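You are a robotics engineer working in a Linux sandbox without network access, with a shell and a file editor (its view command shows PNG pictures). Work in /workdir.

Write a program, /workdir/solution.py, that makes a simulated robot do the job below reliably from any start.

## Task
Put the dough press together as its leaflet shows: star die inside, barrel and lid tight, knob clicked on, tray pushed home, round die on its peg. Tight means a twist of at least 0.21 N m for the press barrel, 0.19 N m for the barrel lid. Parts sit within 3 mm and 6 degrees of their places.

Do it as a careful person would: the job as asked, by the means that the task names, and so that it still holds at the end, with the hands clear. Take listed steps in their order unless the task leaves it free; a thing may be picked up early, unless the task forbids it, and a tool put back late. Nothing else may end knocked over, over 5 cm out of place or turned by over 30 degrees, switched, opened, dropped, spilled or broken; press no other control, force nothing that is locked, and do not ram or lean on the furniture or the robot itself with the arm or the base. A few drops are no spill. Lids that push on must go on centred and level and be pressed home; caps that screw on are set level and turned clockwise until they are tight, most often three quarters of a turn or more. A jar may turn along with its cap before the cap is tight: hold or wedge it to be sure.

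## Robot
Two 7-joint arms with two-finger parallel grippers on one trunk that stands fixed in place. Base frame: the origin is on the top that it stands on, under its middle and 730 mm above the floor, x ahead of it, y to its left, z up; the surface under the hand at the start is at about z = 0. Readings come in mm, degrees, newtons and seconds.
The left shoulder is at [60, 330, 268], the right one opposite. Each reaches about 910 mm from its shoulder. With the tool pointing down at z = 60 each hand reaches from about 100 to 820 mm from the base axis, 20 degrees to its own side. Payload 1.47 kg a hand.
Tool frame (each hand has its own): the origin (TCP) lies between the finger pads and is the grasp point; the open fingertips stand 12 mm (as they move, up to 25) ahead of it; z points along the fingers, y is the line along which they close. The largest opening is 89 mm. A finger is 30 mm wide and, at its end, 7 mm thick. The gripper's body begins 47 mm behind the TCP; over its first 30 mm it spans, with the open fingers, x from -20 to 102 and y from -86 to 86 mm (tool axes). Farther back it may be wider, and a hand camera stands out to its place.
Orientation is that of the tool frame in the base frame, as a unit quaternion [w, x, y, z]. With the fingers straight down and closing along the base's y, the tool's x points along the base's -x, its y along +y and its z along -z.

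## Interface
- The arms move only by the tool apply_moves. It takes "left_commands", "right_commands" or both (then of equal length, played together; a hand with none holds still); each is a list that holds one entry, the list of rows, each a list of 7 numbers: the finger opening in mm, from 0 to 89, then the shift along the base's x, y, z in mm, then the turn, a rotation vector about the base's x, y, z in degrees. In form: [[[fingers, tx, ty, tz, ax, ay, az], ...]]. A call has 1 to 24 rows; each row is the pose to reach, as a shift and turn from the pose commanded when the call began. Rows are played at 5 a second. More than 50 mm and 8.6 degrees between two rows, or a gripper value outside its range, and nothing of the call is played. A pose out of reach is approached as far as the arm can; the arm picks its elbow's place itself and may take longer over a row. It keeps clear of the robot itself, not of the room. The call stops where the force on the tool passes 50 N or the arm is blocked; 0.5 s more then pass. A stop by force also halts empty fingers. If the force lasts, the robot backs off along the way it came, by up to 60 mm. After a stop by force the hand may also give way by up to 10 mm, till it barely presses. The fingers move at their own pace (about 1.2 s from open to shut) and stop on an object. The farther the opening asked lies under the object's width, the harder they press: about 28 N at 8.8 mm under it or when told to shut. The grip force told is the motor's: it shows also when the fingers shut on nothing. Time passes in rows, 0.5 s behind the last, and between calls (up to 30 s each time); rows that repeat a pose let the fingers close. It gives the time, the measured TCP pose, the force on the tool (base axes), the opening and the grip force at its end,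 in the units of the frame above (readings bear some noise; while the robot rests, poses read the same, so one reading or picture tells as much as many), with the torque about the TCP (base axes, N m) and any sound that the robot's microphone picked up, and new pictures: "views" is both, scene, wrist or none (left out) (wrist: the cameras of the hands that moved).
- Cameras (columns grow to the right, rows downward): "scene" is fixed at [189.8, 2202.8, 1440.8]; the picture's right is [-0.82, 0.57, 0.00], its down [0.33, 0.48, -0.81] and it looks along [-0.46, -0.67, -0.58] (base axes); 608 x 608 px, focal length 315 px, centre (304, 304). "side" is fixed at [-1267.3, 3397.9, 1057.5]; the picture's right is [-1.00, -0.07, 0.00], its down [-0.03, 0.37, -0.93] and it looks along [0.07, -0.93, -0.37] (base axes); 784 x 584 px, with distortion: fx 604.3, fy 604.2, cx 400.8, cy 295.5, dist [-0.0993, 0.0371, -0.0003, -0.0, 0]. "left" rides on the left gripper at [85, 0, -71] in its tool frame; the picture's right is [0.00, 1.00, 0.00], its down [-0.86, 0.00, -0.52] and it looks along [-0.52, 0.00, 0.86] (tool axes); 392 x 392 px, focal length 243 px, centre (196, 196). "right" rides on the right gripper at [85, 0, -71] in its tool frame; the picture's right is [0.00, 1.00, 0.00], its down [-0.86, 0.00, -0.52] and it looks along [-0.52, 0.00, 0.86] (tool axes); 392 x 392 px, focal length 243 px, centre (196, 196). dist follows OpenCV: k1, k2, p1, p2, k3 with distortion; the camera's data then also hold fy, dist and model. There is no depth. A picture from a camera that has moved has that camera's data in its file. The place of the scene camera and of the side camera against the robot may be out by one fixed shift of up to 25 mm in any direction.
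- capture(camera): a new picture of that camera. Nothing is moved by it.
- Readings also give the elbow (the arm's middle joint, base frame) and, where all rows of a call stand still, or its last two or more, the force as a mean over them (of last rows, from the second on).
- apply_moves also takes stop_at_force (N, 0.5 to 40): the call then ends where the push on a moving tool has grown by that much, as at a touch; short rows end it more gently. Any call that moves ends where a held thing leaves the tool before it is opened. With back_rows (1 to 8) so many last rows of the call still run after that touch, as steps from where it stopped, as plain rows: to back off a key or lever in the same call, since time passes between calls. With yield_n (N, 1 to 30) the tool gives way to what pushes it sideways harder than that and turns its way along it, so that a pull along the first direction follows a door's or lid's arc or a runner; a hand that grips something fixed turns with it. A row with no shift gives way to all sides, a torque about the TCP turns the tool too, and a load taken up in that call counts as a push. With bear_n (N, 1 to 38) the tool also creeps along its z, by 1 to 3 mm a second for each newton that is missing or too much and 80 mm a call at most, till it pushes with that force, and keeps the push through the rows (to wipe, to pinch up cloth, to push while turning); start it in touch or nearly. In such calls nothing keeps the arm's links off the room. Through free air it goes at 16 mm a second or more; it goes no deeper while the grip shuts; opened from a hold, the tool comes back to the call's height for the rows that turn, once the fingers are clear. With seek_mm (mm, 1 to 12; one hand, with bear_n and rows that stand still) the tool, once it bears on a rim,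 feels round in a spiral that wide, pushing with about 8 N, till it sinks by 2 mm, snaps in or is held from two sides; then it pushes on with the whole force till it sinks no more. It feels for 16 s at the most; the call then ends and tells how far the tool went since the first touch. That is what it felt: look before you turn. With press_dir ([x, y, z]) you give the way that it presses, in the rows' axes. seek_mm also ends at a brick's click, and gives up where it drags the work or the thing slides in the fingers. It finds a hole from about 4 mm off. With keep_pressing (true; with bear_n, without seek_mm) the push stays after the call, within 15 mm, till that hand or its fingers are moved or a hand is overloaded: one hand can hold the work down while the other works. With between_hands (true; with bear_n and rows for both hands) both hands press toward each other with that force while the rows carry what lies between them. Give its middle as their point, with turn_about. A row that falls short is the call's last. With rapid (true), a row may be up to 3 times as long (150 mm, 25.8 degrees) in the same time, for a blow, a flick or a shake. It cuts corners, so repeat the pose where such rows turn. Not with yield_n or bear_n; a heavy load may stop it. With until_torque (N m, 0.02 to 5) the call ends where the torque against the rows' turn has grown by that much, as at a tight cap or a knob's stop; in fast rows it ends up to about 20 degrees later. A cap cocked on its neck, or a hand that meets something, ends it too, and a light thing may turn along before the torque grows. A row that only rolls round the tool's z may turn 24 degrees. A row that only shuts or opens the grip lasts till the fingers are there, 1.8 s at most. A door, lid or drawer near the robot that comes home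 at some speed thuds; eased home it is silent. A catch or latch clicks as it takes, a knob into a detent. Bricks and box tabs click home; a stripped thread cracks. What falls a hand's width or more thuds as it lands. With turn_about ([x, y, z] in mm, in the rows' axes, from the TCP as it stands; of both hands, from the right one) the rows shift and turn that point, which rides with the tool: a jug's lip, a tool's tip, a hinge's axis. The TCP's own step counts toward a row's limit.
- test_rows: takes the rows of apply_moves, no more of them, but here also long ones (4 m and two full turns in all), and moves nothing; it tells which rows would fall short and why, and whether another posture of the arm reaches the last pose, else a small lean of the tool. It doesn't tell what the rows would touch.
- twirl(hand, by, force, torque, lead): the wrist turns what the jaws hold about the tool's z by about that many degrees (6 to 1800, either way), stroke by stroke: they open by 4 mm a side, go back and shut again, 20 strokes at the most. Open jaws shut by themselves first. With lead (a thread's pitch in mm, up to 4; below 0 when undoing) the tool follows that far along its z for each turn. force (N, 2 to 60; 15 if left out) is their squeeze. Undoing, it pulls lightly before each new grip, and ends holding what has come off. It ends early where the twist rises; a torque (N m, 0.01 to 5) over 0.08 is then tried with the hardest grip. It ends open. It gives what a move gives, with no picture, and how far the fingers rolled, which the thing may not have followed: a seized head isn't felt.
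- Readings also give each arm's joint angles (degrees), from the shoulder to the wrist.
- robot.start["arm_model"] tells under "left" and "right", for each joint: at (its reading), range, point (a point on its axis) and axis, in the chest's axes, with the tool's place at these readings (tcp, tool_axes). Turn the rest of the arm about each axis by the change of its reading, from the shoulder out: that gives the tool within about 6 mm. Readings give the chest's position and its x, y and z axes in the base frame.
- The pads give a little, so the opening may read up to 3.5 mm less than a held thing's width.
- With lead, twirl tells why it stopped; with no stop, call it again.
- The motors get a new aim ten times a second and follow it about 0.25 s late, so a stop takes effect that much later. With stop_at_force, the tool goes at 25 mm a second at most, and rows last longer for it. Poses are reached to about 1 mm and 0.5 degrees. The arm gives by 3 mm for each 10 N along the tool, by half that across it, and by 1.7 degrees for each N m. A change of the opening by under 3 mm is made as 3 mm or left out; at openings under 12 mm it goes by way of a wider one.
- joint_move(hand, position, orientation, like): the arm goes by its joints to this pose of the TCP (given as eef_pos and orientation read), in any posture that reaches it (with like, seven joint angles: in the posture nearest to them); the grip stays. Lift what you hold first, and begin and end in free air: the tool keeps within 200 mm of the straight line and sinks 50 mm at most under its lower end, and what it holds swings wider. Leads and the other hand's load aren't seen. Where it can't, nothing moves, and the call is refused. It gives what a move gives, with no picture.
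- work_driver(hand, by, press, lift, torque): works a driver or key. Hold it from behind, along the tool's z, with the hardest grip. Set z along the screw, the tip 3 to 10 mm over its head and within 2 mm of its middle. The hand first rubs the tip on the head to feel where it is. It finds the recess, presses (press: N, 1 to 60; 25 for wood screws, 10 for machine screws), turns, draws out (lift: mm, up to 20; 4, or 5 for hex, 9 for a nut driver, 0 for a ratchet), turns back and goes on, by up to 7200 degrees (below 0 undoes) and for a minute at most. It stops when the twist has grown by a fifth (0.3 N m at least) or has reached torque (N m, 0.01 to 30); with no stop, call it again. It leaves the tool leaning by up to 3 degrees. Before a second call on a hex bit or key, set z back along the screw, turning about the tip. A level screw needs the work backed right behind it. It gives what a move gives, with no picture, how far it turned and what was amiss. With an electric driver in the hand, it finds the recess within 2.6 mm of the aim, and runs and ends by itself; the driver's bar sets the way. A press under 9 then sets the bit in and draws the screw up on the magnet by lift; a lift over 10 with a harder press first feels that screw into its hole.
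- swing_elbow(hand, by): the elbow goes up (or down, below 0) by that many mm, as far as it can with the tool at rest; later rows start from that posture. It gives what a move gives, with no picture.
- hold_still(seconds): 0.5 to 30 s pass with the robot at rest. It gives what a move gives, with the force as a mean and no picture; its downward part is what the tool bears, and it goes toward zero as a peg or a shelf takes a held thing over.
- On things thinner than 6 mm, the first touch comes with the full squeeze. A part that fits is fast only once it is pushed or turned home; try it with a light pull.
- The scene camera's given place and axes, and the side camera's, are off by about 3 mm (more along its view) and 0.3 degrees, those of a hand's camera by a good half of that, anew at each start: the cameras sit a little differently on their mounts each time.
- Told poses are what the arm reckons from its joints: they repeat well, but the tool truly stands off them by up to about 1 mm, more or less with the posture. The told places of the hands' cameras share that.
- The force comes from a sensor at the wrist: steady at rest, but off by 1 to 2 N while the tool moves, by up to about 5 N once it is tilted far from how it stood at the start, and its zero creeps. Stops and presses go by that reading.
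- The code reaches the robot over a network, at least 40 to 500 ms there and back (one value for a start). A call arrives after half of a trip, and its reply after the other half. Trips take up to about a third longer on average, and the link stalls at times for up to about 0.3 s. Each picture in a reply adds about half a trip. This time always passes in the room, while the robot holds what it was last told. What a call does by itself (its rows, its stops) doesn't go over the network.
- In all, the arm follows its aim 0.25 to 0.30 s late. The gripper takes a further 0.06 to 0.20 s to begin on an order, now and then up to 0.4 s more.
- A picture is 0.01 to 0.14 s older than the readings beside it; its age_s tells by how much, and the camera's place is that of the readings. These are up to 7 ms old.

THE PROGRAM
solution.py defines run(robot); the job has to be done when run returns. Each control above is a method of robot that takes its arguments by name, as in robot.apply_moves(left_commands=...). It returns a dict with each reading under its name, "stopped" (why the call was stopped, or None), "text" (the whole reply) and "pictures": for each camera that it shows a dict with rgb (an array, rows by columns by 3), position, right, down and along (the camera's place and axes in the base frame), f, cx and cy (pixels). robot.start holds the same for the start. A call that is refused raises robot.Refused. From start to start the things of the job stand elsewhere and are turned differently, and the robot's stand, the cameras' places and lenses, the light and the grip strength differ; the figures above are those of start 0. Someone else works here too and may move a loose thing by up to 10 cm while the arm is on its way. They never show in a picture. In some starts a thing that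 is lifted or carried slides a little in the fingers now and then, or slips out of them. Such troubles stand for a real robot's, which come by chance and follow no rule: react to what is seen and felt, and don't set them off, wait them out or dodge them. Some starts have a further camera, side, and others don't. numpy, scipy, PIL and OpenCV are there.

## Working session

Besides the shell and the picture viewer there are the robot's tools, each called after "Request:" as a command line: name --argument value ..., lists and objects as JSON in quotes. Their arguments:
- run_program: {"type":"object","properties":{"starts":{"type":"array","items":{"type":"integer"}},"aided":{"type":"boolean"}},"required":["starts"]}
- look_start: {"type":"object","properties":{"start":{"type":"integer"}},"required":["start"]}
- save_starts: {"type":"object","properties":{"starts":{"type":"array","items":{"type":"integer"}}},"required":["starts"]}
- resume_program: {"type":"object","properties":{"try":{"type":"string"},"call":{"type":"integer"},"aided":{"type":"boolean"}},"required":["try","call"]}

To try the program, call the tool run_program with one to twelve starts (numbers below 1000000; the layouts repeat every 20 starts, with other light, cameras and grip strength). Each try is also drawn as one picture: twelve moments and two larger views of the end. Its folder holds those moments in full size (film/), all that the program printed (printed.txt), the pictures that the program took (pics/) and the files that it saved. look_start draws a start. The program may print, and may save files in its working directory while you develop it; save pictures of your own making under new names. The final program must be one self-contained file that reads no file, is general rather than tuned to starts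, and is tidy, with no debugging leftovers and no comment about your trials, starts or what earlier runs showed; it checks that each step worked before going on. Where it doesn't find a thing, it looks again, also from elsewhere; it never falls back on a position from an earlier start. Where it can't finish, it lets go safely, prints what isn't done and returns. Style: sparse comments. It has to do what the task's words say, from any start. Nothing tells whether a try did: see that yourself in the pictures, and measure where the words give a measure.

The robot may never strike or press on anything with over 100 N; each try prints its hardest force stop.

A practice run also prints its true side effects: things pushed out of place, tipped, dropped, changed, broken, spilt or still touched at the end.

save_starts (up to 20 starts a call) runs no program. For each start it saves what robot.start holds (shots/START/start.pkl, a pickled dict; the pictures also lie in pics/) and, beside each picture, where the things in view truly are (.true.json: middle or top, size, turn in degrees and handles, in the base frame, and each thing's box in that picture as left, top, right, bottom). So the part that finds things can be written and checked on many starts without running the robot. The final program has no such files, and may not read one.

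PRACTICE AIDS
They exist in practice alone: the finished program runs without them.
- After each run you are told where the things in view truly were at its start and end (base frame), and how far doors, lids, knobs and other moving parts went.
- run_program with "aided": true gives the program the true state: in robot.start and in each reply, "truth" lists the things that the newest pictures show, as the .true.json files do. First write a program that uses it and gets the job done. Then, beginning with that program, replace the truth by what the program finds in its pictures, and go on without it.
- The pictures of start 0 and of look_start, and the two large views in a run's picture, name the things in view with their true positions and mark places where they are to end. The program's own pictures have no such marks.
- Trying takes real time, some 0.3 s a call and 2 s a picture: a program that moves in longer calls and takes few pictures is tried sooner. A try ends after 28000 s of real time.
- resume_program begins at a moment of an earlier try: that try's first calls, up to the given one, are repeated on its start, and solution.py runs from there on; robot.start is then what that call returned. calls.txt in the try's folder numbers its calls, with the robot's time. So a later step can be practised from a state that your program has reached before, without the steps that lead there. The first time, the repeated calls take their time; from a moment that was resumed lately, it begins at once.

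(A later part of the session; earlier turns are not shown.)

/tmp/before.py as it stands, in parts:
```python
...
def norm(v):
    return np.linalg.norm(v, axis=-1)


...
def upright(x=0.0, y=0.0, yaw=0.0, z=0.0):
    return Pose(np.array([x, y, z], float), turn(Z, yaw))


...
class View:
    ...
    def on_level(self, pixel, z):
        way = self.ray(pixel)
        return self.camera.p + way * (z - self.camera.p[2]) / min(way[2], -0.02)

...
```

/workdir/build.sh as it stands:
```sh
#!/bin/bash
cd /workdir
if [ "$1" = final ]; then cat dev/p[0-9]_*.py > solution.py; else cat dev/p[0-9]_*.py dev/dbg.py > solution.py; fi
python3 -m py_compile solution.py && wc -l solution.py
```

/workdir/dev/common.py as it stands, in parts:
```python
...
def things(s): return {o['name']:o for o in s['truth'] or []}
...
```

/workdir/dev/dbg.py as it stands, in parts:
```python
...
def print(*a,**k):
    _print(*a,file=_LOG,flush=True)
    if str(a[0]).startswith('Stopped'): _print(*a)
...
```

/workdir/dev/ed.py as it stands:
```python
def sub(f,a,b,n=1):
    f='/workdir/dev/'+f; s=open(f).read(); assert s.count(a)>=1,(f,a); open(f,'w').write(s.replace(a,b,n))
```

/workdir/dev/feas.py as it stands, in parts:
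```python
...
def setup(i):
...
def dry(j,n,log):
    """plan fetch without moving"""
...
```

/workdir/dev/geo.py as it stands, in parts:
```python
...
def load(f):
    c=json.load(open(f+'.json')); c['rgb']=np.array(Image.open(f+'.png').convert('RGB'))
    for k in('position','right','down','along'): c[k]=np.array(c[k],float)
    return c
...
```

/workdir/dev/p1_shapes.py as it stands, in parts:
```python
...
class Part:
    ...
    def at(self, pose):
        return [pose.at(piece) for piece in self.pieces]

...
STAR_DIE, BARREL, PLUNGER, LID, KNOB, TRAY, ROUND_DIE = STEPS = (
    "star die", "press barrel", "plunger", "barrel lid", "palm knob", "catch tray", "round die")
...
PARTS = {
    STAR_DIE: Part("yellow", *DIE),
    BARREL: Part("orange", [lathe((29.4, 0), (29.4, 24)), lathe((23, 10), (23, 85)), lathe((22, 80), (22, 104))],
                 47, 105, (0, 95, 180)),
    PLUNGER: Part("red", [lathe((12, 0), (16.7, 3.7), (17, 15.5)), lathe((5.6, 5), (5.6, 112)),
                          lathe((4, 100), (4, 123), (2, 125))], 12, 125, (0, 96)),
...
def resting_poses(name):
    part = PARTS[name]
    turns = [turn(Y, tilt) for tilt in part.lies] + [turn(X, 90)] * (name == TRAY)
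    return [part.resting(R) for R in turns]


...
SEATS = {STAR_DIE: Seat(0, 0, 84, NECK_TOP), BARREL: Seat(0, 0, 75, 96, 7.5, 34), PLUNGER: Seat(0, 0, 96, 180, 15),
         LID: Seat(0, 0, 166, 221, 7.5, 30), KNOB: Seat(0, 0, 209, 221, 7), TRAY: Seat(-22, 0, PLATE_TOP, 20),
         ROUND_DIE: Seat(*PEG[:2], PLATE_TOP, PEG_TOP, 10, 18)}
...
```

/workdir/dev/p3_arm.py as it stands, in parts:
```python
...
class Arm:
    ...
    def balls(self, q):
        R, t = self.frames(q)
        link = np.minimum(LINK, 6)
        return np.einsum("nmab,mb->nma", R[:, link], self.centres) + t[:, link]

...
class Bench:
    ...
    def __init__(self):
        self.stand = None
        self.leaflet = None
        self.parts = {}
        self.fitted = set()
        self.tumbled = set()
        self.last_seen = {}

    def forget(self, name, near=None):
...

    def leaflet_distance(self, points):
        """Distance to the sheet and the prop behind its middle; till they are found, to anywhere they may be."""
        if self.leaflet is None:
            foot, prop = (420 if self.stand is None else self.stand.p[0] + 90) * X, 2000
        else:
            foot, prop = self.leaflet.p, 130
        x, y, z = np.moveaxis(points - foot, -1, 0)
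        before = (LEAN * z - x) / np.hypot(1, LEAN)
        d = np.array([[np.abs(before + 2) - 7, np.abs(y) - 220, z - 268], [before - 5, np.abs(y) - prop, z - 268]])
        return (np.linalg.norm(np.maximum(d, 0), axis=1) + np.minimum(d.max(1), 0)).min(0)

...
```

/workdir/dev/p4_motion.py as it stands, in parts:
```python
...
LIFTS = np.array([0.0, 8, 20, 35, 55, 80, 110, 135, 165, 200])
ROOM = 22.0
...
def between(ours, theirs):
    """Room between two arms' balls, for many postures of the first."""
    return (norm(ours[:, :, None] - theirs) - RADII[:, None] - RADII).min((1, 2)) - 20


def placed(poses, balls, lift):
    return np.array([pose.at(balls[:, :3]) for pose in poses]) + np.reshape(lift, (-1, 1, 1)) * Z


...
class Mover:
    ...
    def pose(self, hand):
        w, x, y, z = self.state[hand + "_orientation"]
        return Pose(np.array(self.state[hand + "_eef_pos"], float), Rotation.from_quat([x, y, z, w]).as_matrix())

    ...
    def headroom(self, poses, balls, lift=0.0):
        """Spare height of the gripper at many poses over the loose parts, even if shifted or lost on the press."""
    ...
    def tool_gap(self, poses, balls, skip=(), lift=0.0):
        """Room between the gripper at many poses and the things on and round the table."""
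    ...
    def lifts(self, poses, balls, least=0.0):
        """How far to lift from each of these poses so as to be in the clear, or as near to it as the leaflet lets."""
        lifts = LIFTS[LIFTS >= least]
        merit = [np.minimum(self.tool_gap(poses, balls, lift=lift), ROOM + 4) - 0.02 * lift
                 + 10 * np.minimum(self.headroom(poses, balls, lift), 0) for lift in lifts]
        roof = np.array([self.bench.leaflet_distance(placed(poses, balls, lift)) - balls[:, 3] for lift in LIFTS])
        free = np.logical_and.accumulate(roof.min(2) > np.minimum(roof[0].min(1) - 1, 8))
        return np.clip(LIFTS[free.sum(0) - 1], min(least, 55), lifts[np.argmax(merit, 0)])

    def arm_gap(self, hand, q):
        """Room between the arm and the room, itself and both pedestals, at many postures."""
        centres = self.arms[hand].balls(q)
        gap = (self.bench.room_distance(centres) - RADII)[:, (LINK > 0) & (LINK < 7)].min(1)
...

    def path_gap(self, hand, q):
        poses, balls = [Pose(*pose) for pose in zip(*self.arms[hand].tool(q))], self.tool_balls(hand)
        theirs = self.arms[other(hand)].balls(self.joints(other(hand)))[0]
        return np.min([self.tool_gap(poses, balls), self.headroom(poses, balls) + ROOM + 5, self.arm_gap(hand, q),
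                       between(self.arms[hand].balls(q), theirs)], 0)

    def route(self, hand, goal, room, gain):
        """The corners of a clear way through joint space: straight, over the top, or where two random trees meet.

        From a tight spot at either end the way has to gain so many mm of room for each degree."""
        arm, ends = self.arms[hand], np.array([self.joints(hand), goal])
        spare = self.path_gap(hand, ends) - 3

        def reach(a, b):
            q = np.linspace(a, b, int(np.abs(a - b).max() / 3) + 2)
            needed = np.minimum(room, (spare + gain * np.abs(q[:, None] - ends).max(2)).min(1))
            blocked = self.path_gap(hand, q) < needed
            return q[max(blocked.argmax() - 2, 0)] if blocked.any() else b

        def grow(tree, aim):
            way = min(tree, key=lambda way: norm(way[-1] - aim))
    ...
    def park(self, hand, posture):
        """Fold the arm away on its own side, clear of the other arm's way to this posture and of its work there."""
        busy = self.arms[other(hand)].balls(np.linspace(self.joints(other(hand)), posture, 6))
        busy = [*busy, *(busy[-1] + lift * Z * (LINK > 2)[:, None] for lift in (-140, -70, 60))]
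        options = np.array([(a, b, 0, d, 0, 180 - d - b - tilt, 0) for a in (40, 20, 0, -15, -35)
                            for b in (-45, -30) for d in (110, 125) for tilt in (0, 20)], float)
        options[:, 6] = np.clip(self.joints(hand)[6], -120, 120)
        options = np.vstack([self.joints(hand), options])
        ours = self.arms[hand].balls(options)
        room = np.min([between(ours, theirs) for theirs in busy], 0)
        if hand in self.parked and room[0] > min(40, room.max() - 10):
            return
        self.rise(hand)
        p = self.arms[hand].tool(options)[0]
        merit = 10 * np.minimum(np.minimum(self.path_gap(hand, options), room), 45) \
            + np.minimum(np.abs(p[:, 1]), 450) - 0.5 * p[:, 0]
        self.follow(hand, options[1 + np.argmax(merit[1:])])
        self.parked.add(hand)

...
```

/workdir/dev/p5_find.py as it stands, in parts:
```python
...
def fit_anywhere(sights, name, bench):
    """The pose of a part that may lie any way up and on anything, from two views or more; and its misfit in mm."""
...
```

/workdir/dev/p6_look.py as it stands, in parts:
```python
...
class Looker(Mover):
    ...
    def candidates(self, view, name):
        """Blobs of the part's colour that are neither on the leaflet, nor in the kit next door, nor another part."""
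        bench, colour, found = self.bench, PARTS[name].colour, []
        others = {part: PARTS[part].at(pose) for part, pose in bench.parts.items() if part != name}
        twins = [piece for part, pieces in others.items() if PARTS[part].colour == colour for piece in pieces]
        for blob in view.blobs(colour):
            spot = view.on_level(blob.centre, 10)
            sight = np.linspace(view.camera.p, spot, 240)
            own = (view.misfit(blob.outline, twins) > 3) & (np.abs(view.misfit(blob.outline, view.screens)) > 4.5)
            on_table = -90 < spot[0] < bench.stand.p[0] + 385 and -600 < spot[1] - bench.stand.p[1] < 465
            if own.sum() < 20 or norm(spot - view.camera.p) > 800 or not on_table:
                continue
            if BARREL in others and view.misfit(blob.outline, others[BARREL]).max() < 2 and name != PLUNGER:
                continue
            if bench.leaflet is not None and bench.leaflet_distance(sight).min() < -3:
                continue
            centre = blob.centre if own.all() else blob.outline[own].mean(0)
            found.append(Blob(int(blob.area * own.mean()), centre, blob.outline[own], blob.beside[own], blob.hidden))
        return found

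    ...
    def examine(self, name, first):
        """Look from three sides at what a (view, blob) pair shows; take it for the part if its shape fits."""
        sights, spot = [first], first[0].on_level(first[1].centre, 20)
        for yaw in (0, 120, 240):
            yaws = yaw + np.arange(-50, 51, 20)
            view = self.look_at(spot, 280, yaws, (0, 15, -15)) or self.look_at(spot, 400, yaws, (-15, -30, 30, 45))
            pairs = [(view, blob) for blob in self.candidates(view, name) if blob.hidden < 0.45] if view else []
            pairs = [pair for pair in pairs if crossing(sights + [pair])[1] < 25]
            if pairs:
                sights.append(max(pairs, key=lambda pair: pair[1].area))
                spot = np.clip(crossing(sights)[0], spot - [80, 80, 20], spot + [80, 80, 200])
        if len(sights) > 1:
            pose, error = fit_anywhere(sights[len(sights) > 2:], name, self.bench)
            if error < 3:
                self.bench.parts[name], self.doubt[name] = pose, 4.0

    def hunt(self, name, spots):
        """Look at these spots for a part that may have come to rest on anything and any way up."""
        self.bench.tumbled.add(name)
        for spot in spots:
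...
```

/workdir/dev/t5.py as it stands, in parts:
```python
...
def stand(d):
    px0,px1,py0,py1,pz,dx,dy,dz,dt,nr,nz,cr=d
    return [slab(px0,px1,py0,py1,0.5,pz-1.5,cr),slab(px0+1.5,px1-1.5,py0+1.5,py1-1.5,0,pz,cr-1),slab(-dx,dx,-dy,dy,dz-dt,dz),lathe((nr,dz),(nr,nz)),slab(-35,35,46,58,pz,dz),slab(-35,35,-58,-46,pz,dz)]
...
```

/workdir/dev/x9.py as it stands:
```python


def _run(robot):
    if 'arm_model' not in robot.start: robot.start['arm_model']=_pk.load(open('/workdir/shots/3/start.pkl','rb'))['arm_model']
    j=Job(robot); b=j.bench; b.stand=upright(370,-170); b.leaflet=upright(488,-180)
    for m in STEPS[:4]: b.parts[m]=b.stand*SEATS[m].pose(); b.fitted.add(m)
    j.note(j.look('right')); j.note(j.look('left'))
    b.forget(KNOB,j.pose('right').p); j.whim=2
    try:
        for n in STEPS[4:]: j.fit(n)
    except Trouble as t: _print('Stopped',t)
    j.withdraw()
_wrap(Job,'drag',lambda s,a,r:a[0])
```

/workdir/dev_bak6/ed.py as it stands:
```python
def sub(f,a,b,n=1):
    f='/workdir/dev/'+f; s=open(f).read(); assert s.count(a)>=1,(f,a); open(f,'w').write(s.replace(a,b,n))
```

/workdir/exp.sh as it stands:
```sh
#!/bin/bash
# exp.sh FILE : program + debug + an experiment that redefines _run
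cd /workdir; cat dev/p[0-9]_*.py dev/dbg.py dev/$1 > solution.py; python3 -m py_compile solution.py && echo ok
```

Request:
run_program --starts '[160,162,164,166]' --aided true

```text
start 160: the program ran to its end; ended at 536 s after 300 calls; force stops 0; side effects: none; picture: runs/041_start160/film.png
truly, at the start (base frame, mm): star die middle [334.0, 78.0, 6.0], turned -93.0 degrees; plunger middle [592.0, 159.0, 63.0], turned -108.0 degrees; catch tray middle [355.0, 174.0, 13.0], turned 66.0 degrees; round die middle [313.0, -283.0, 6.0], turned 31.0 degrees; press barrel middle [218.0, -258.0, 27.0], turned -98.0 degrees; barrel lid middle [182.0, -82.0, 10.0], turned 133.0 degrees; palm knob middle [368.0, -412.0, 15.0], turned -84.0 degrees; dough press leaflet middle [591.0, -112.0, 133.0], turned -90.0 degrees
truly, at the end (base frame, mm): plunger middle [370.0, -71.0, 159.0], turned -107.0 degrees; catch tray middle [355.0, 174.0, 13.0], turned 66.0 degrees; round die middle [313.0, -283.0, 6.0], turned 31.0 degrees; press barrel middle [370.0, -70.0, 127.0], turned -30.0 degrees; barrel lid middle [155.0, -89.0, 10.0], turned 136.0 degrees; palm knob middle [368.0, -412.0, 15.0], turned -84.0 degrees; dough press leaflet middle [556.0, -223.0, 133.0], turned -84.0 degrees
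EXC SystemError('enough')

start 162: the program ran to its end; ended at 2946 s after 1790 calls; force stops 0; side effects: press star on the floor; picture: runs/041_start162/film.png
truly, at the start (base frame, mm): star die middle [215.0, 63.0, 6.0], turned -129.0 degrees; plunger middle [467.0, 272.0, 63.0], turned 31.0 degrees; catch tray middle [206.0, 205.0, 13.0], turned -65.0 degrees; round die middle [456.0, -203.0, 6.0], turned -140.0 degrees; press barrel middle [226.0, -77.0, 27.0], turned -98.0 degrees; barrel lid middle [364.0, 199.0, 10.0], turned -157.0 degrees; palm knob middle [289.0, -326.0, 15.0], turned 155.0 degrees; dough press leaflet middle [613.0, -34.0, 133.0], turned -89.0 degrees
truly, at the end (base frame, mm): star die middle [-251.0, -514.0, -724.0], turned -86.0 degrees; plunger middle [467.0, 272.0, 63.0], turned 31.0 degrees; catch tray middle [206.0, 205.0, 13.0], turned -65.0 degrees; round die middle [456.0, -203.0, 6.0], turned -140.0 degrees; press barrel middle [200.0, -40.0, 53.0], turned 65.0 degrees; barrel lid middle [364.0, 199.0, 10.0], turned -157.0 degrees; palm knob middle [289.0, -326.0, 15.0], turned 155.0 degrees
Stopped, as the star die was not found. Not fitted: star die, press barrel, plunger, barrel lid, palm knob, catch tray, round die.

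start 164: the program ran to its end; ended at 843 s after 490 calls; force stops 0; side effects: press star on the floor; picture: runs/041_start164/film.png
truly, at the start (base frame, mm): star die middle [419.0, 213.0, 6.0], turned 40.0 degrees; plunger middle [481.0, -8.0, 63.0], turned 49.0 degrees; catch tray middle [200.0, 275.0, 13.0], turned 147.0 degrees; round die middle [488.0, -160.0, 6.0], turned 86.0 degrees; press barrel middle [350.0, -277.0, 27.0], turned 178.0 degrees; barrel lid middle [242.0, -133.0, 10.0], turned -85.0 degrees; palm knob middle [91.0, -96.0, 15.0], turned -150.0 degrees; dough press leaflet middle [624.0, 10.0, 133.0], turned -90.0 degrees
truly, at the end (base frame, mm): star die middle [-3827.0, -420.0, -708.0], turned -6.0 degrees; plunger middle [481.0, -8.0, 63.0], turned 49.0 degrees; catch tray middle [200.0, 275.0, 13.0], turned 147.0 degrees; round die middle [488.0, -160.0, 6.0], turned 86.0 degrees; press barrel middle [361.0, 241.0, 53.0], turned 31.0 degrees; barrel lid middle [242.0, -133.0, 10.0], turned -85.0 degrees; palm knob middle [91.0, -96.0, 15.0], turned -150.0 degrees
Stopped, as the star die was not found. Not fitted: star die, press barrel, plunger, barrel lid, palm knob, catch tray, round die.

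start 166: the program ran to its end; ended at 464 s after 241 calls; force stops 0; side effects: none; picture: runs/041_start166/film.png
truly, at the start (base frame, mm): star die middle [356.0, 218.0, 6.0], turned 54.0 degrees; plunger middle [467.0, 50.0, 63.0], turned -32.0 degrees; catch tray middle [535.0, 373.0, 13.0], turned 110.0 degrees; round die middle [299.0, -194.0, 6.0], turned -34.0 degrees; press barrel middle [398.0, -329.0, 27.0], turned 29.0 degrees; barrel lid middle [378.0, 382.0, 10.0], turned 69.0 degrees; palm knob middle [365.0, -118.0, 15.0], turned 38.0 degrees; dough press leaflet middle [621.0, 62.0, 133.0], turned -88.0 degrees; caddy handle middle [460.0, 580.0, 67.0], turned -90.0 degrees; dye pot middle [360.0, 570.0, 29.0], turned -90.0 degrees
truly, at the end (base frame, mm): star die middle [370.0, 81.0, 90.0], turned 23.0 degrees; plunger middle [370.0, 80.0, 159.0], turned -34.0 degrees; catch tray middle [535.0, 373.0, 13.0], turned 110.0 degrees; round die middle [299.0, -194.0, 6.0], turned -34.0 degrees; press barrel middle [370.0, 80.0, 127.0], turned -114.0 degrees; barrel lid middle [378.0, 382.0, 10.0], turned 69.0 degrees; palm knob middle [365.0, -118.0, 15.0], turned 38.0 degrees; dough press leaflet middle [621.0, 62.0, 133.0], turned -88.0 degrees
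EXC SystemError('enough')
```

```bash
cd /workdir; for d in runs/041*; do echo == $d; grep -E "TROUBLE|EXAMINE|MIND|FEEL|mind_die" $d/log.txt | grep -vE "^[0-9]+ t" | cut -c1-150 | head -30; done
```

```text
== runs/041_start160
FEEL -0.1 cpu0.0
TROUBLE TEST die removed
EXAMINE press barrel [ 217.8 -258.6   26.8] tilt 95 truth ([218.0, -258.0, 27.0], 95) cpu1.3
TROUBLE Awkward the press barrel does not stand on its foot
EXAMINE press barrel [200.6  80.   52.5] tilt 0 truth ([201.0, 80.0, 53.0], 0) cpu1.6
155 shot30 right look_at<mind_die<fetch<lower<_l
EXAMINE star die [ 238.9 -107.1    6. ] tilt 0 truth ([239.0, -107.0, 6.0], 180) cpu1.0
TROUBLE Trouble the star die slipped out of the fingers
EXAMINE star die [171.4 -40.4   6. ] tilt 0 truth ([172.0, -40.0, 6.0], 180) cpu1.2
FEEL 0.1 cpu0.0
MIND_DIE done cpu4.8
FEEL -0.3 cpu0.0
FEEL 0.1 cpu0.0
== runs/041_start162
FEEL 0.9 cpu0.0
TROUBLE TEST die removed
EXAMINE press barrel [226.3 -77.3  26.8] tilt 95 truth ([226.0, -77.0, 27.0], 95) cpu1.2
TROUBLE Awkward the press barrel does not stand on its foot
TROUBLE Trouble the press barrel slipped out of the fingers
EXAMINE press barrel [201.  -41.1  52.5] tilt 0 truth ([200.0, -40.0, 53.0], 0) cpu1.9
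126 shot24 left look_at<mind_die<fetch<lower<_l
EXAMINE star die None tilt None truth ([-251.0, -514.0, -724.0], 180) cpu1.4
EXAMINE star die None tilt None truth ([-251.0, -514.0, -724.0], 180) cpu1.0
EXAMINE star die None tilt None truth ([-251.0, -514.0, -724.0], 180) cpu1.1
EXAMINE star die None tilt None truth ([-251.0, -514.0, -724.0], 180) cpu1.0
EXAMINE star die None tilt None truth ([-251.0, -514.0, -724.0], 180) cpu1.3
EXAMINE star die None tilt None truth ([-251.0, -514.0, -724.0], 180) cpu1.2
EXAMINE star die None tilt None truth ([-251.0, -514.0, -724.0], 180) cpu1.2
EXAMINE star die None tilt None truth ([-251.0, -514.0, -724.0], 180) cpu1.0
EXAMINE star die None tilt None truth ([-251.0, -514.0, -724.0], 180) cpu1.0
TROUBLE Refusal joint_move was refused: it found no way there; nothing moved
TROUBLE Refusal joint_move was refused: it found no way there; nothing moved
TROUBLE Refusal joint_move was refused: it found no way there; nothing moved
TROUBLE Refusal joint_move was refused: it found no way there; nothing moved
EXAMINE star die None tilt None truth ([-251.0, -514.0, -724.0], 180) cpu1.2
EXAMINE star die None tilt None truth ([-251.0, -514.0, -724.0], 180) cpu1.0
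EXAMINE star die None tilt None truth ([-251.0, -514.0, -724.0], 180) cpu1.0
EXAMINE star die None tilt None truth ([-251.0, -514.0, -724.0], 180) cpu1.0
EXAMINE star die None tilt None truth ([-251.0, -514.0, -724.0], 180) cpu1.2
EXAMINE star die None tilt None truth ([-251.0, -514.0, -724.0], 180) cpu1.1
EXAMINE star die None tilt None truth ([-251.0, -514.0, -724.0], 180) cpu1.3
EXAMINE star die None tilt None truth ([-251.0, -514.0, -724.0], 180) cpu1.0
TROUBLE Refusal joint_move was refused: it found no way there; nothing moved
TROUBLE Refusal joint_move was refused: it found no way there; nothing moved
== runs/041_start164
FEEL 0.3 cpu0.0
TROUBLE TEST die removed
EXAMINE press barrel [ 349.3 -277.4   26.8] tilt 95 truth ([350.0, -277.0, 27.0], 95) cpu1.4
TROUBLE Awkward the press barrel does not stand on its foot
EXAMINE press barrel [361.2 240.9  52.5] tilt 0 truth ([361.0, 241.0, 53.0], 0) cpu1.2
134 shot25 left look_at<mind_die<fetch<lower<_l
TROUBLE Missing the star die was not found
TROUBLE Missing the star die was not found
TROUBLE Missing the star die was not found
TROUBLE Missing the star die was not found
== runs/041_start166
FEEL 0.7 cpu0.0
EXAMINE press barrel [ 399.1 -328.6   26.8] tilt 95 truth ([398.0, -329.0, 27.0], 95) cpu1.2
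TROUBLE Awkward the press barrel does not stand on its foot
TROUBLE Trouble the press barrel slipped out of the fingers
EXAMINE press barrel [ 457.6 -442.7   26.8] tilt 95 truth ([457.0, -442.0, 27.0], 96) cpu1.8
TROUBLE Awkward the press barrel does not stand on its foot
EXAMINE press barrel [ 400.7 -317.6   52.5] tilt 0 truth ([400.0, -318.0, 53.0], 0) cpu1.3
174 shot32 right look_at<mind_die<fetch<lower<_l
MIND_DIE done cpu0.2
FEEL 0.4 cpu0.0
FEEL 0.9 cpu0.0
```

```bash
cd /workdir/dev; cat > t26.py <<'EOF'
exec(open('/workdir/dev/common.py').read())
for d in sorted(glob.glob('/workdir/runs/0[234]*_start*')):
    try: S=pickle.load(open(d+'/shots.pkl','rb'))
    except Exception: continue
    last=None
    for k,s in enumerate(S):
        o=things(s).get('dough press leaflet') if s.get('truth') else None
        if o:
            c=np.array(o['centre'])
            if last is not None and norm(c-last[0])>3: print(d.split('/')[-1],'shot',last[1],'->',k,'call',S[last[1]]['call'],s['call'],last[0],c,o['yaw'],s['tag'])
            last=c,k
EOF
OMP_NUM_THREADS=1 python3 t26.py
```

```text
037_start1003 shot 7 -> 8 call 26 41 [ 586. -180.  133.] [ 588. -184.  133.] -91.0 look_at<hunt<locate<fetch<lower
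041_start160 shot 54 -> 55 call 282 286 [ 591. -112.  133.] [ 556. -223.  133.] -84.0 check_hold<fetch<lower<_l<drop_in
```

View /workdir/runs/041_start160/film.png

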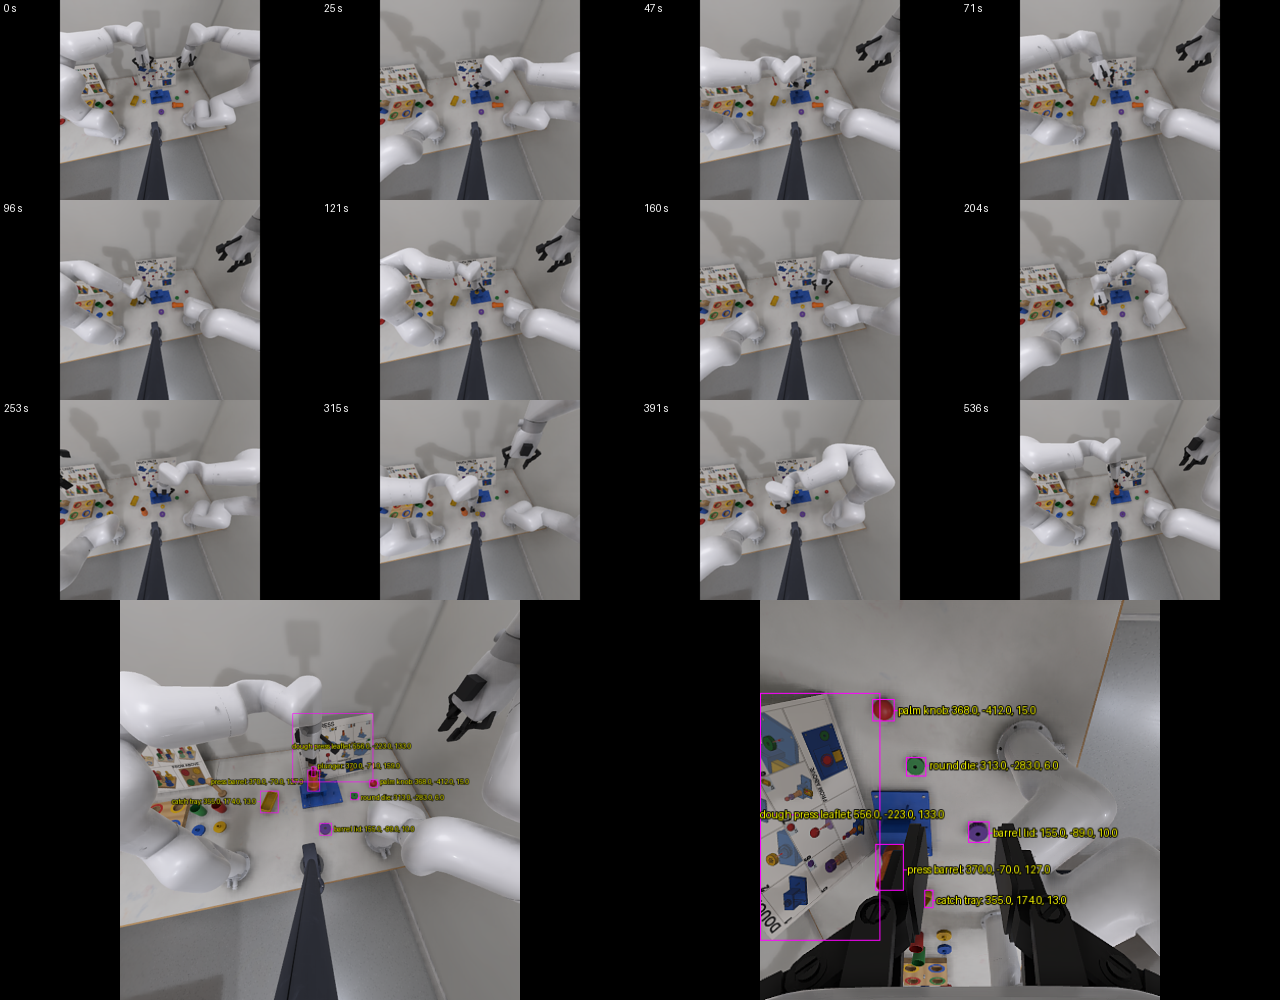

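```bash
cd /workdir; grep -n "SURVEY" runs/041_start160/log.txt | cut -c1-200; awk '/^27[3-9] |^28[0-9] |ROUTE/' runs/041_start160/log.txt | tail -20 | cut -c1-230; echo; grep -n "SURVEY" runs/040_start140/log.txt | cut -c1-150; grep -B7 -A7 "HELD plunger" runs/040_start140/log.txt | head -16 | cut -c1-230; echo; sed -n 24,41p runs/037_start1003/log.txt | cut -c1-200 | grep -E "^(28|29|30|36|37|38|39|40)"
```

```text
41:SURVEY [369.7 -70.5   0. ] -0.04 leaflet [ 490.6 -113.2    0. ] {'star die': np.float64(3.0255818960218797), 'press barrel': np.float64(2.861354465840876), 'barrel lid': np.float64(2.75607293630715
ROUTE 2 cpu0.1
ROUTE 2 cpu0.0
ROUTE 2 cpu0.1
274 shot52 left still_there<pick<fetch<lower<_l
275 t491.5 l go<pick<fetch<lower<_l {'stop_at_force': 15} p[591.4 160.6 172.3] tilt0.3 F[-0.4  0.4  0.3] M[-0.06, -0.06, -0.01] w30.1/0.0 q[17, 20, 1, 101, 0, 60, -100]
277 shot53 left still_there<pick<fetch<lower<_l
278 t494.2 l go<pick<fetch<lower<_l {'stop_at_force': 15} p[591.7 160.2 167. ] tilt0.3 F[-0.4  0.4  0.1] M[-0.05, -0.06, 0.0] w30.1/0.0 q[17, 20, 1, 101, 0, 59, -103]
279 t497.2 l touch<close_on<pick<fetch<lower {'stop_at_force': 8} p[591.6 160.1 116.7] tilt0.3 F[-0.4  0.3  0.1] M[-0.04, -0.07, -0.01] w30.1/0.1 q[17, 24, 1, 105, -1, 52, -103]
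280 t498.9 l grip<close_on<pick<fetch<lower  p[591.6 160.2 116.7] tilt0.3 F[-0.4  0.   0.2] M[0.01, -0.07, -0.01] w12.0/28.1 q[17, 24, 1, 105, -1, 52, -103]
282 shot54 left pick<fetch<lower<_l<drop_in
283 t501.7 l touch<pick<fetch<lower<_l {'stop_at_force': 12} p[591.6 160.1 127.1] tilt0.3 F[-0.4  0.3 -0.2] M[-0.03, -0.06, -0.01] w12.0/27.4 q[16, 23, 1, 104, -1, 53, -103]
284 t503.6 l leg<follow<travel<fetch<lower  p[370.4 -70.8 331.8] tilt0.2 F[-0.4  0.2 -0.3] M[-0.02, -0.07, -0.01] w12.0/27.9 q[49, 6, 4, 93, 0, 81, -68] like-err4
286 shot55 left check_hold<fetch<lower<_l<drop_in HELD plunger off(tool) [ 0.2 -0.1 -0.4] tilt 0 vs 0
287 t506.8 l go<lower<_l<drop_in<fit {'stop_at_force': 15} p[369.6 -70.2 314.4] tilt0.2 F[-0.4  0.  -0.5] M[0.02, -0.06, -0.01] w12.0/28.1 q[49, 5, 4, 96, 0, 78, -68]
288 t512.4 l touch<lower<_l<drop_in<fit {'stop_at_force': 5.0} p[370.7 -70.6 268.4] tilt0.2 F[-0.5  0.1 -0.6] M[-0.01, -0.08, -0.01] w12.0/27.9 q[48, 6, 4, 103, 0, 71, -68]
289 t517.9 l touch<lower<_l<drop_in<fit {'stop_at_force': 5.0} p[370.5 -70.6 222.6] tilt0.2 F[-0.4  0.1 -0.3] M[0.0, -0.07, -0.01] w12.0/27.8 q[48, 8, 4, 109, 0, 64, -68]

37:SURVEY [369.8 -69.5   0. ] -0.04 leaflet [ 490.5 -112.4    0. ] {'star die': np.float64(2.6421830234385104), 'press barrel': np.float64(2.597951306
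149 t292.1 l grip<close_on<pick<fetch<lower  p[592.2 160.6 116.9] tilt0.2 F[ 0.1 -0.4  0.1] M[0.06, 0.0, 0.0] w12.4/27.9 q[16, 24, 2, 104, 0, 52, 76]
151 shot27 left pick<fetch<lower<drop_in<fit
152 t294.6 l touch<pick<fetch<lower<drop_in {'stop_at_force': 12} p[592.5 160.8 127.8] tilt0.3 F[-0.3 -0.2 -0.4] M[0.02, -0.04, 0.0] w12.4/27.7 q[16, 23, 2, 104, 0, 54, 76]
153 t296.7 l rise<pick<fetch<lower<drop_in  p[592.3 160.5 237.2] tilt0.1 F[-0.1 -0.8 -0.2] M[0.12, -0.03, 0.0] w12.4/28.1 q[16, 17, 2, 94, 0, 69, 76]
ROUTE 2 cpu0.1
154 t298.3 l leg<follow<travel<fetch<lower  p[591.9 160.6 357.4] tilt0.1 F[ 0.1 -0.3  0. ] M[0.05, 0.0, 0.01] w12.4/27.7 q[16, 18, 2, 73, 0, 89, 76] like-err0
155 t299.9 l leg<follow<travel<fetch<lower  p[369.4 -70.  331.6] tilt0.6 F[ 0.  -0.3 -0.7] M[0.06, 0.01, 0.0] w12.4/27.8 q[49, 6, 3, 93, 0, 82, 97] like-err3
157 shot28 left check_hold<fetch<lower<drop_in<fit HELD plunger off(tool) [-1.  -0.  -0.1] tilt 0 vs 0
158 t302.7 l go<lower<drop_in<fit {'stop_at_force': 15} p[370.2 -69.6 315.5] tilt0.5 F[-0.4 -0.4 -0.3] M[0.06, -0.06, 0.0] w12.4/27.8 q[49, 5, 3, 96, 0, 79, 97]
FOOT plunger [ -0.1   0.2 198.6] cpu0.0
159 t308.2 l touch<lower<drop_in<fit {'stop_at_force': 5.0} p[370.4 -70.1 270.2] tilt0.5 F[-0.1 -0.4 -0.2] M[0.06, -0.03, 0.0] w12.4/27.7 q[49, 6, 3, 103, 0, 72, 97]
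160 t313.6 l touch<lower<drop_in<fit {'stop_at_force': 5.0} p[370.6 -70.  224.8] tilt0.5 F[-0.1 -0.5 -0.3] M[0.07, -0.02, 0.0] w12.4/28.1 q[48, 7, 4, 109, 0, 64, 97]
161 t316.1 l touch<lower<drop_in<fit {'stop_at_force': 5.0} p[370.5 -70.1 212.9] tilt0.5 F[-0.3 -0.2  0.7] M[0.05, 0.0, -0.01] w12.4/28.2 q[48, 8, 4, 110, 0, 62, 97] !! stopped in row 9 (left hand): the force on the tool changed b
162 t317.5 l touch<lower<drop_in<fit {'stop_at_force': 5.0} p[370.3 -69.9 212.9] tilt0.3 F[-0.1 -0.2  0.5] M[0.07, -0.02, 0.0] w12.4/27.8 q[48, 8, 4, 110, 0, 62, 97] !! stopped in row 4 (left hand): the force on the tool changed b
164 shot29 left check_hold<lower<drop_in<fit HELD plunger off(tool) [-0.9  0.8 -0.5] tilt 0 vs 0
FOOT plunger [ 0.3 -0.3 96. ] cpu0.0

28 t666.4 r leg<follow<travel<drag<straighten  p[ 625.2 -590.6  245.8] tilt18.9 F[-0.1  0.2  0.1] M[-0.03, -0.01, -0.02] w0.0/18.4 q[-16, 16, -12, 100, 11, 46, -17] like-err1
29 t670.3 r leg<follow<travel<drag<straighten  p[ 615.1 -400.9  155.6] tilt54.9 F[-1.4 -0.5 -0.1] M[0.06, -0.13, -0.19] w0.0/18.5 q[-24, 50, -1, 65, 41, 104, 136] like-err1
30 t672.0 r go<drag<straighten<fetch<lower  p[ 615.3 -401.    75.5] tilt54.9 F[-1.4 -0.5  0.2] M[0.01, -0.14, -0.19] w0.0/19.2 q[-24, 57, -1, 66, 40, 98, 131]
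36 t687.6 r rise<travel<look_at<hunt<locate  p[ 530.1 -485.8   84.3] tilt54.8 F[-1.4 -0.6  0.1] M[0.04, -0.14, -0.2] w0.0/18.7 q[-30, 49, -6, 78, 36, 100, 120]
37 t689.2 r leg<follow<travel<look_at<hunt  p[ 459.8 -515.9  172.2] tilt39.8 F[-1.  -0.9  0.3] M[0.09, -0.14, -0.13] w0.0/18.1 q[-22, 32, -7, 84, 7, 104, 118] like-err0
38 t690.8 r leg<follow<travel<look_at<hunt  p[ 551.5 -375.4  321.3] tilt29.9 F[ 0.   0.  -0.2] M[0.0, 0.02, 0.0] w0.0/18.5 q[5, 10, 4, 92, -28, 91, 116] like-err4
39 t693.1 r grip<travel<look_at<hunt<locate  p[ 551.9 -375.9  321.7] tilt30.0 F[-0.3 -0.4 -0.1] M[0.04, -0.03, 0.01] w88.9/0.0 q[5, 10, 4, 91, -28, 91, 116]
```

```bash
cd /workdir/dev; cat > t.py <<'EOF'
from ed import sub
sub('p3_arm.py','''    def leaflet_distance(self, points):
        """Distance to the sheet and the prop behind its middle; till they are found, to anywhere they may be."""
        if self.leaflet is None:
            foot, prop = (420 if self.stand is None else self.stand.p[0] + 90) * X, 2000
        else:
            foot, prop = self.leaflet.p, 130
''','''    def leaflet_distance(self, points, hollow=False):
        """Distance to the sheet and its prop. The hollows beside the prop count as solid unless a part lies there."""
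        if self.leaflet is None:
            foot, prop = (420 if self.stand is None else self.stand.p[0] + 90) * X, 2000
        else:
            foot, prop = self.leaflet.p, 130 if hollow or self.under_leaflet - self.fitted else 220
''')
sub('p3_arm.py','''        self.tumbled = set()
''','''        self.tumbled = set()
        self.under_leaflet = set()
''')
sub('p6_look.py','bench.leaflet_distance(sight).min()','bench.leaflet_distance(sight, hollow=True).min()')
sub('p6_look.py','''                self.bench.parts[name], self.doubt[name] = pose, 4.0

    def hunt''','''                self.bench.parts[name], self.doubt[name] = pose, 4.0
                if self.bench.leaflet_distance(pose.at(PARTS[name].middle)) < min(30, pose.p[0] - self.bench.stand.p[0] - 150):
                    self.bench.under_leaflet.add(name)

    def hunt''')
sub('p4_motion.py','''        lifts = LIFTS[LIFTS >= least]
        merit = [np.minimum(self.tool_gap(poses, balls, lift=lift), ROOM + 4) - 0.02 * lift
                 + 10 * np.minimum(self.headroom(poses, balls, lift), 0) for lift in lifts]
        roof = np.array([self.bench.leaflet_distance(placed(poses, balls, lift)) - balls[:, 3] for lift in LIFTS])
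        free = np.logical_and.accumulate(roof.min(2) > np.minimum(roof[0].min(1) - 1, 8))
        return np.clip(LIFTS[free.sum(0) - 1], min(least, 55), lifts[np.argmax(merit, 0)])
''','''        roof = np.array([self.bench.leaflet_distance(placed(poses, balls, lift)) - balls[:, 3] for lift in LIFTS])
        roofed = np.logical_or.accumulate(roof.min(2) < np.minimum(roof[0].min(1), 0) - 2)
        some = LIFTS >= min(least, 55)
        merit = [np.minimum(self.tool_gap(poses, balls, lift=lift), ROOM + 4) - 0.02 * lift - 1e3 * (lift < least)
                 + 10 * np.minimum(self.headroom(poses, balls, lift), 0) for lift in LIFTS[some]]
        return LIFTS[some][np.argmax(merit - 1e4 * roofed[some], 0)]
''')
sub('p4_motion.py','''    def path_gap(self, hand, q):
''','''    def path_gaps(self, hand, q):
        """For many postures: the room round the arm, and the same with its height over the loose parts counted in."""
''')
sub('p4_motion.py','''        return np.min([self.tool_gap(poses, balls), self.headroom(poses, balls) + ROOM + 5, self.arm_gap(hand, q),
                       between(self.arms[hand].balls(q), theirs)], 0)
''','''        gap = np.min([self.tool_gap(poses, balls), self.arm_gap(hand, q), between(self.arms[hand].balls(q), theirs)], 0)
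        return np.array([gap, np.minimum(gap, self.headroom(poses, balls) + ROOM + 5)])
''')
sub('p4_motion.py','''        spare = self.path_gap(hand, ends) - 3
''','''        spare = self.path_gaps(hand, ends)[:, None] - 3
''')
sub('p4_motion.py','''            needed = np.minimum(room, (spare + gain * np.abs(q[:, None] - ends).max(2)).min(1))
            blocked = self.path_gap(hand, q) < needed
''','''            needed = np.minimum(room, (spare + gain * np.abs(q[:, None] - ends).max(2)).min(2))
            blocked = (self.path_gaps(hand, q) < needed).any(0)
''')
sub('p4_motion.py','self.path_gap(hand, options)','self.path_gaps(hand, options)[1]')
EOF
PYTHONPATH=. python3 t.py; grep -n "path_gap\b" *.py | grep -v "^t.py" | head; sed -n '/def examine/,/def hunt/p' p6_look.py
```

```text
    def examine(self, name, first):
        """Look from three sides at what a (view, blob) pair shows; take it for the part if its shape fits."""
        sights, spot = [first], first[0].on_level(first[1].centre, 20)
        for yaw in (0, 120, 240):
            yaws = yaw + np.arange(-50, 51, 20)
            view = self.look_at(spot, 280, yaws, (0, 15, -15)) or self.look_at(spot, 400, yaws, (-15, -30, 30, 45))
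            pairs = [(view, blob) for blob in self.candidates(view, name) if blob.hidden < 0.45] if view else []
            pairs = [pair for pair in pairs if crossing(sights + [pair])[1] < 25]
            if pairs:
                sights.append(max(pairs, key=lambda pair: pair[1].area))
                spot = np.clip(crossing(sights)[0], spot - [80, 80, 20], spot + [80, 80, 200])
        if len(sights) > 1:
            pose, error = fit_anywhere(sights[len(sights) > 2:], name, self.bench)
            if error < 3:
                self.bench.parts[name], self.doubt[name] = pose, 4.0
                if self.bench.leaflet_distance(pose.at(PARTS[name].middle)) < min(30, pose.p[0] - self.bench.stand.p[0] - 150):
                    self.bench.under_leaflet.add(name)

    def hunt(self, name, spots):
```

```bash
cd /workdir/dev; cat > t.py <<'EOF'
from ed import sub
sub('p6_look.py','''            pose, error = fit_anywhere(sights[len(sights) > 2:], name, self.bench)
            if error < 3:
                self.bench.parts[name], self.doubt[name] = pose, 4.0
                if self.bench.leaflet_distance(pose.at(PARTS[name].middle)) < min(30, pose.p[0] - self.bench.stand.p[0] - 150):
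                    self.bench.under_leaflet.add(name)
''','''            pose, error = fit_anywhere(sights[len(sights) > 2:], name, bench)
            if error < 3:
                bench.parts[name], self.doubt[name] = pose, 4.0
                middle = pose.at(PARTS[name].middle)
                if bench.leaflet_distance(middle) < min(30, bench.leaflet_distance(middle, hollow=True)):
                    bench.under_leaflet.add(name)
''')
sub('p6_look.py','''        sights, spot = [first], first[0].on_level(first[1].centre, 20)
''','''        bench, sights, spot = self.bench, [first], first[0].on_level(first[1].centre, 20)
''')
EOF
PYTHONPATH=. python3 t.py; cat > t24.py <<'EOF'
exec(open('/workdir/dev/feas.py').read().split("if __name__")[0])
for n,k,rest in ((KNOB,4,0),(LID,3,0),(BARREL,1,1),(STAR_DIE,0,0)):
  out=[]
  for p in [(611,-385),(599,-402),(570,-410),(640,-370),(650,-410),(611,25),(590,50),(650,10)]:
    j=setup(3); b=j.bench; b.leaflet=upright(488,-180)
    for m in STEPS[:k]: b.parts[m]=b.stand*SEATS[m].pose(); b.fitted.add(m)
    pose=b.parts[n]=upright(*p)*resting_poses(n)[rest]; mid=pose.at(PARTS[n].middle)
    if b.leaflet_distance(mid)<min(30,b.leaflet_distance(mid,hollow=True)): b.under_leaflet.add(n)
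    log=[]; ok=dry(j,n,log); out.append(f"{p}:{log[0][:12]}{'' if ok else ' BAD'}")
  print(n,*out,flush=True)
EOF
export OMP_NUM_THREADS=1; (timeout 560 python3 t24.py > g1.txt 2>&1 &  timeout 560 python3 feas.py 0 1 3 6 8 9 10 12 13 16 18 19 > g2.txt 2>&1; wait); cat g1.txt g2.txt | cut -c1-260; awk 'length>120{print FILENAME": "FNR}' p*.py
```

```text
palm knob (611, -385):r45:18+1 (599, -402):r45:12+1 (570, -410):r45:19+1 (640, -370):r45:15+1 (650, -410):r45:4+1 (611, 25):l45:21+2 (590, 50):l45:18+3 (650, 10):l45:14+2
barrel lid (611, -385):SHOVE[-60, - (599, -402):r56:16+2 (570, -410):r56:13+2 (640, -370):r30:23+1 (650, -410):r30:9+1 (611, 25):FAIL there w BAD (590, 50):SHOVE[-60, 1 (650, 10):l45:22+2
press barrel (611, -385):r36:13+0 (599, -402):r36:13+0 (570, -410):SHOVE[0, -12 (640, -370):SHOVE[-31, - (650, -410):r38:10+0 (611, 25):l36:17+2 (590, 50):l28:30+2 (650, 10):SHOVE[-85, 8
star die (611, -385):SHOVE[-85, - (599, -402):SHOVE[0, -12 (570, -410):SHOVE[31, -1 (640, -370):r30:23+0 (650, -410):r30:7+0 (611, 25):FAIL there w BAD (590, 50):SHOVE[-60, 1 (650, 10):l30:24+3
0 die l0:1+0 | barr r50:6+2 down4 r0:0+1 | plun l0:12+0 | lid l0:1+4 | knob r0:2+1 | tray l10:1+2 to-46 | die r0:6+7 9s
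1 die r0:4+0 | barr r45:3+2 down3 r0:0+0 | plun l30:1+1 down2 l0:0+0 | lid r0:0+4 | knob l0:0+0 | tray l0:1+4 to-55 | die r0:2+7 26s
3 die r0:1+1 | barr r45:1+1 down2 r0:0+1 | plun l0:0+0 | lid l0:1+4 | knob r45:1+1 down1 r0:0+1 | tray l0:5+7 to-55 | die r0:3+9 21s
6 die r0:1+0 | barr r45:2+2 down5 r0:4+0 | plun l0:0+0 | lid l0:2+4 | knob l0:1+0 | tray r30:3+2 to-22 | die l0:1+10 12s
8 die r0:1+0 | barr l46:6+2 down3 r0:0+0 | plun l45:2+2 down3 r0:0+0 | lid l0:2+4 | knob l0:4+0 | tray l10:1+5 to-58 | die l0:3+10 35s
9 die l0:0+0 | barr r45:5+2 down3 r0:1+1 | plun l0:0+0 | lid l0:5+4 | knob r45:1+1 down3 r0:1+1 | tray r10:7+22 to-78 | die l0:7+11 23s
10 die r0:1+0 | barr r15:7+2 down8 r46:4+1 down2 r0:1+0 | plun r0:0+0 | lid r0:3+4 | knob l0:4+0 | tray l10:2+23 to-78 | die l0:1+12 16s
12 die r0:6+0 | barr r50:3+1 down3 r0:0+0 | plun r0:1+0 | lid l0:2+4 | knob r15:17+1 down2 r0:1+0 | tray l30:10+4 down6 l10:2+22 to-75 | die r30:1+1 down3 r0:1+9 33s
13 die r0:1+0 | barr l45:1+2 down5 r0:1+0 | plun l0:0+0 | lid l30:4+1 down6 l0:2+4 | knob l0:1+0 | tray r0:3+3 to-55 | die r0:8+7 15s
16 die r0:1+0 | barr r19:3+1 down3 r46:2+1 down2 r0:1+0 | plun l0:0+0 | lid r0:1+4 | knob l0:6+0 | tray l30:12+1 down3 r10:1+14 to-75 | die l0:1+12 27s
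18 die r0:4+0 | barr r45:1+2 down6 r0:0+0 | plun l0:0+0 | lid l30:5+3 down7 l0:0+4 | knob r0:0+0 | tray r10:1+6 to-58 | die r0:2+7 19s
19 die r0:0+0 | barr l46:11+3 down5 r0:0+0 | plun l0:0+0 | lid l0:0+4 | knob r0:3+0 | tray r10:4+3 to-58 | die r30:4+1 down1 r0:0+7 16s
```

```bash
cd /workdir; ./exp.sh x9.py
```

```text
ok
```

Request:
resume_program --try "036_start1003" --call 326 --aided true

```text
start 1003: the program ran to its end; ended at 1011 s after 231 calls; force stops 0; side effects: none; picture: runs/042_start1003/film.png
truly, at the start (base frame, mm): star die middle [320.0, 165.0, 6.0], turned 169.0 degrees; plunger middle [396.0, 80.0, 63.0], turned -175.0 degrees; catch tray middle [178.0, -199.0, 13.0], turned -34.0 degrees; round die middle [324.0, -15.0, 6.0], turned 162.0 degrees; press barrel middle [210.0, -549.0, 27.0], turned 18.0 degrees; barrel lid middle [415.0, -31.0, 10.0], turned -5.0 degrees; palm knob middle [260.0, -377.0, 15.0], turned -123.0 degrees; dough press leaflet middle [586.0, -180.0, 133.0], turned -92.0 degrees; caddy handle middle [460.0, 330.0, 67.0], turned -90.0 degrees
truly, at the end (base frame, mm): plunger middle [371.0, -170.0, 159.0], turned -170.0 degrees; catch tray middle [348.0, -171.0, 25.0], turned 90.0 degrees; round die middle [340.0, -275.0, 18.0], turned -30.0 degrees; press barrel middle [370.0, -170.0, 127.0], turned -135.0 degrees; barrel lid middle [370.0, -170.0, 176.0], turned -57.0 degrees; palm knob middle [371.0, -170.0, 224.0], turned -89.0 degrees
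```

```bash
cd /workdir; grep -E "TROUBLE|EXAMINE|DRAG|FEEL" runs/042_start1003/log.txt | cut -c1-130 | head -30; cd dev; sed -i "s/0\[234\]\*_start/04[2-9]*_start/" t26.py; OMP_NUM_THREADS=1 python3 t26.py; cd ..; ./build.sh
```

```text
EXAMINE palm knob [ 611.1 -386.1   15. ] tilt 0 truth ([611.0, -385.0, 18.0], 0) cpu1.1
TROUBLE Awkward there was no way to take the palm knob
EXAMINE palm knob [ 403.  -521.1   15. ] tilt 0 truth ([403.0, -521.0, 15.0], 0) cpu1.1
FEEL 0.8 cpu0.0
FEEL 0.0 cpu0.0
TROUBLE Trouble the catch tray slipped out of the fingers
EXAMINE catch tray [205.7 -60.4  13. ] tilt 0 truth ([205.0, -60.0, 13.0], 0) cpu1.3
FEEL 0.5 cpu0.0
FEEL 0.3 cpu0.0
2068 solution.py
```

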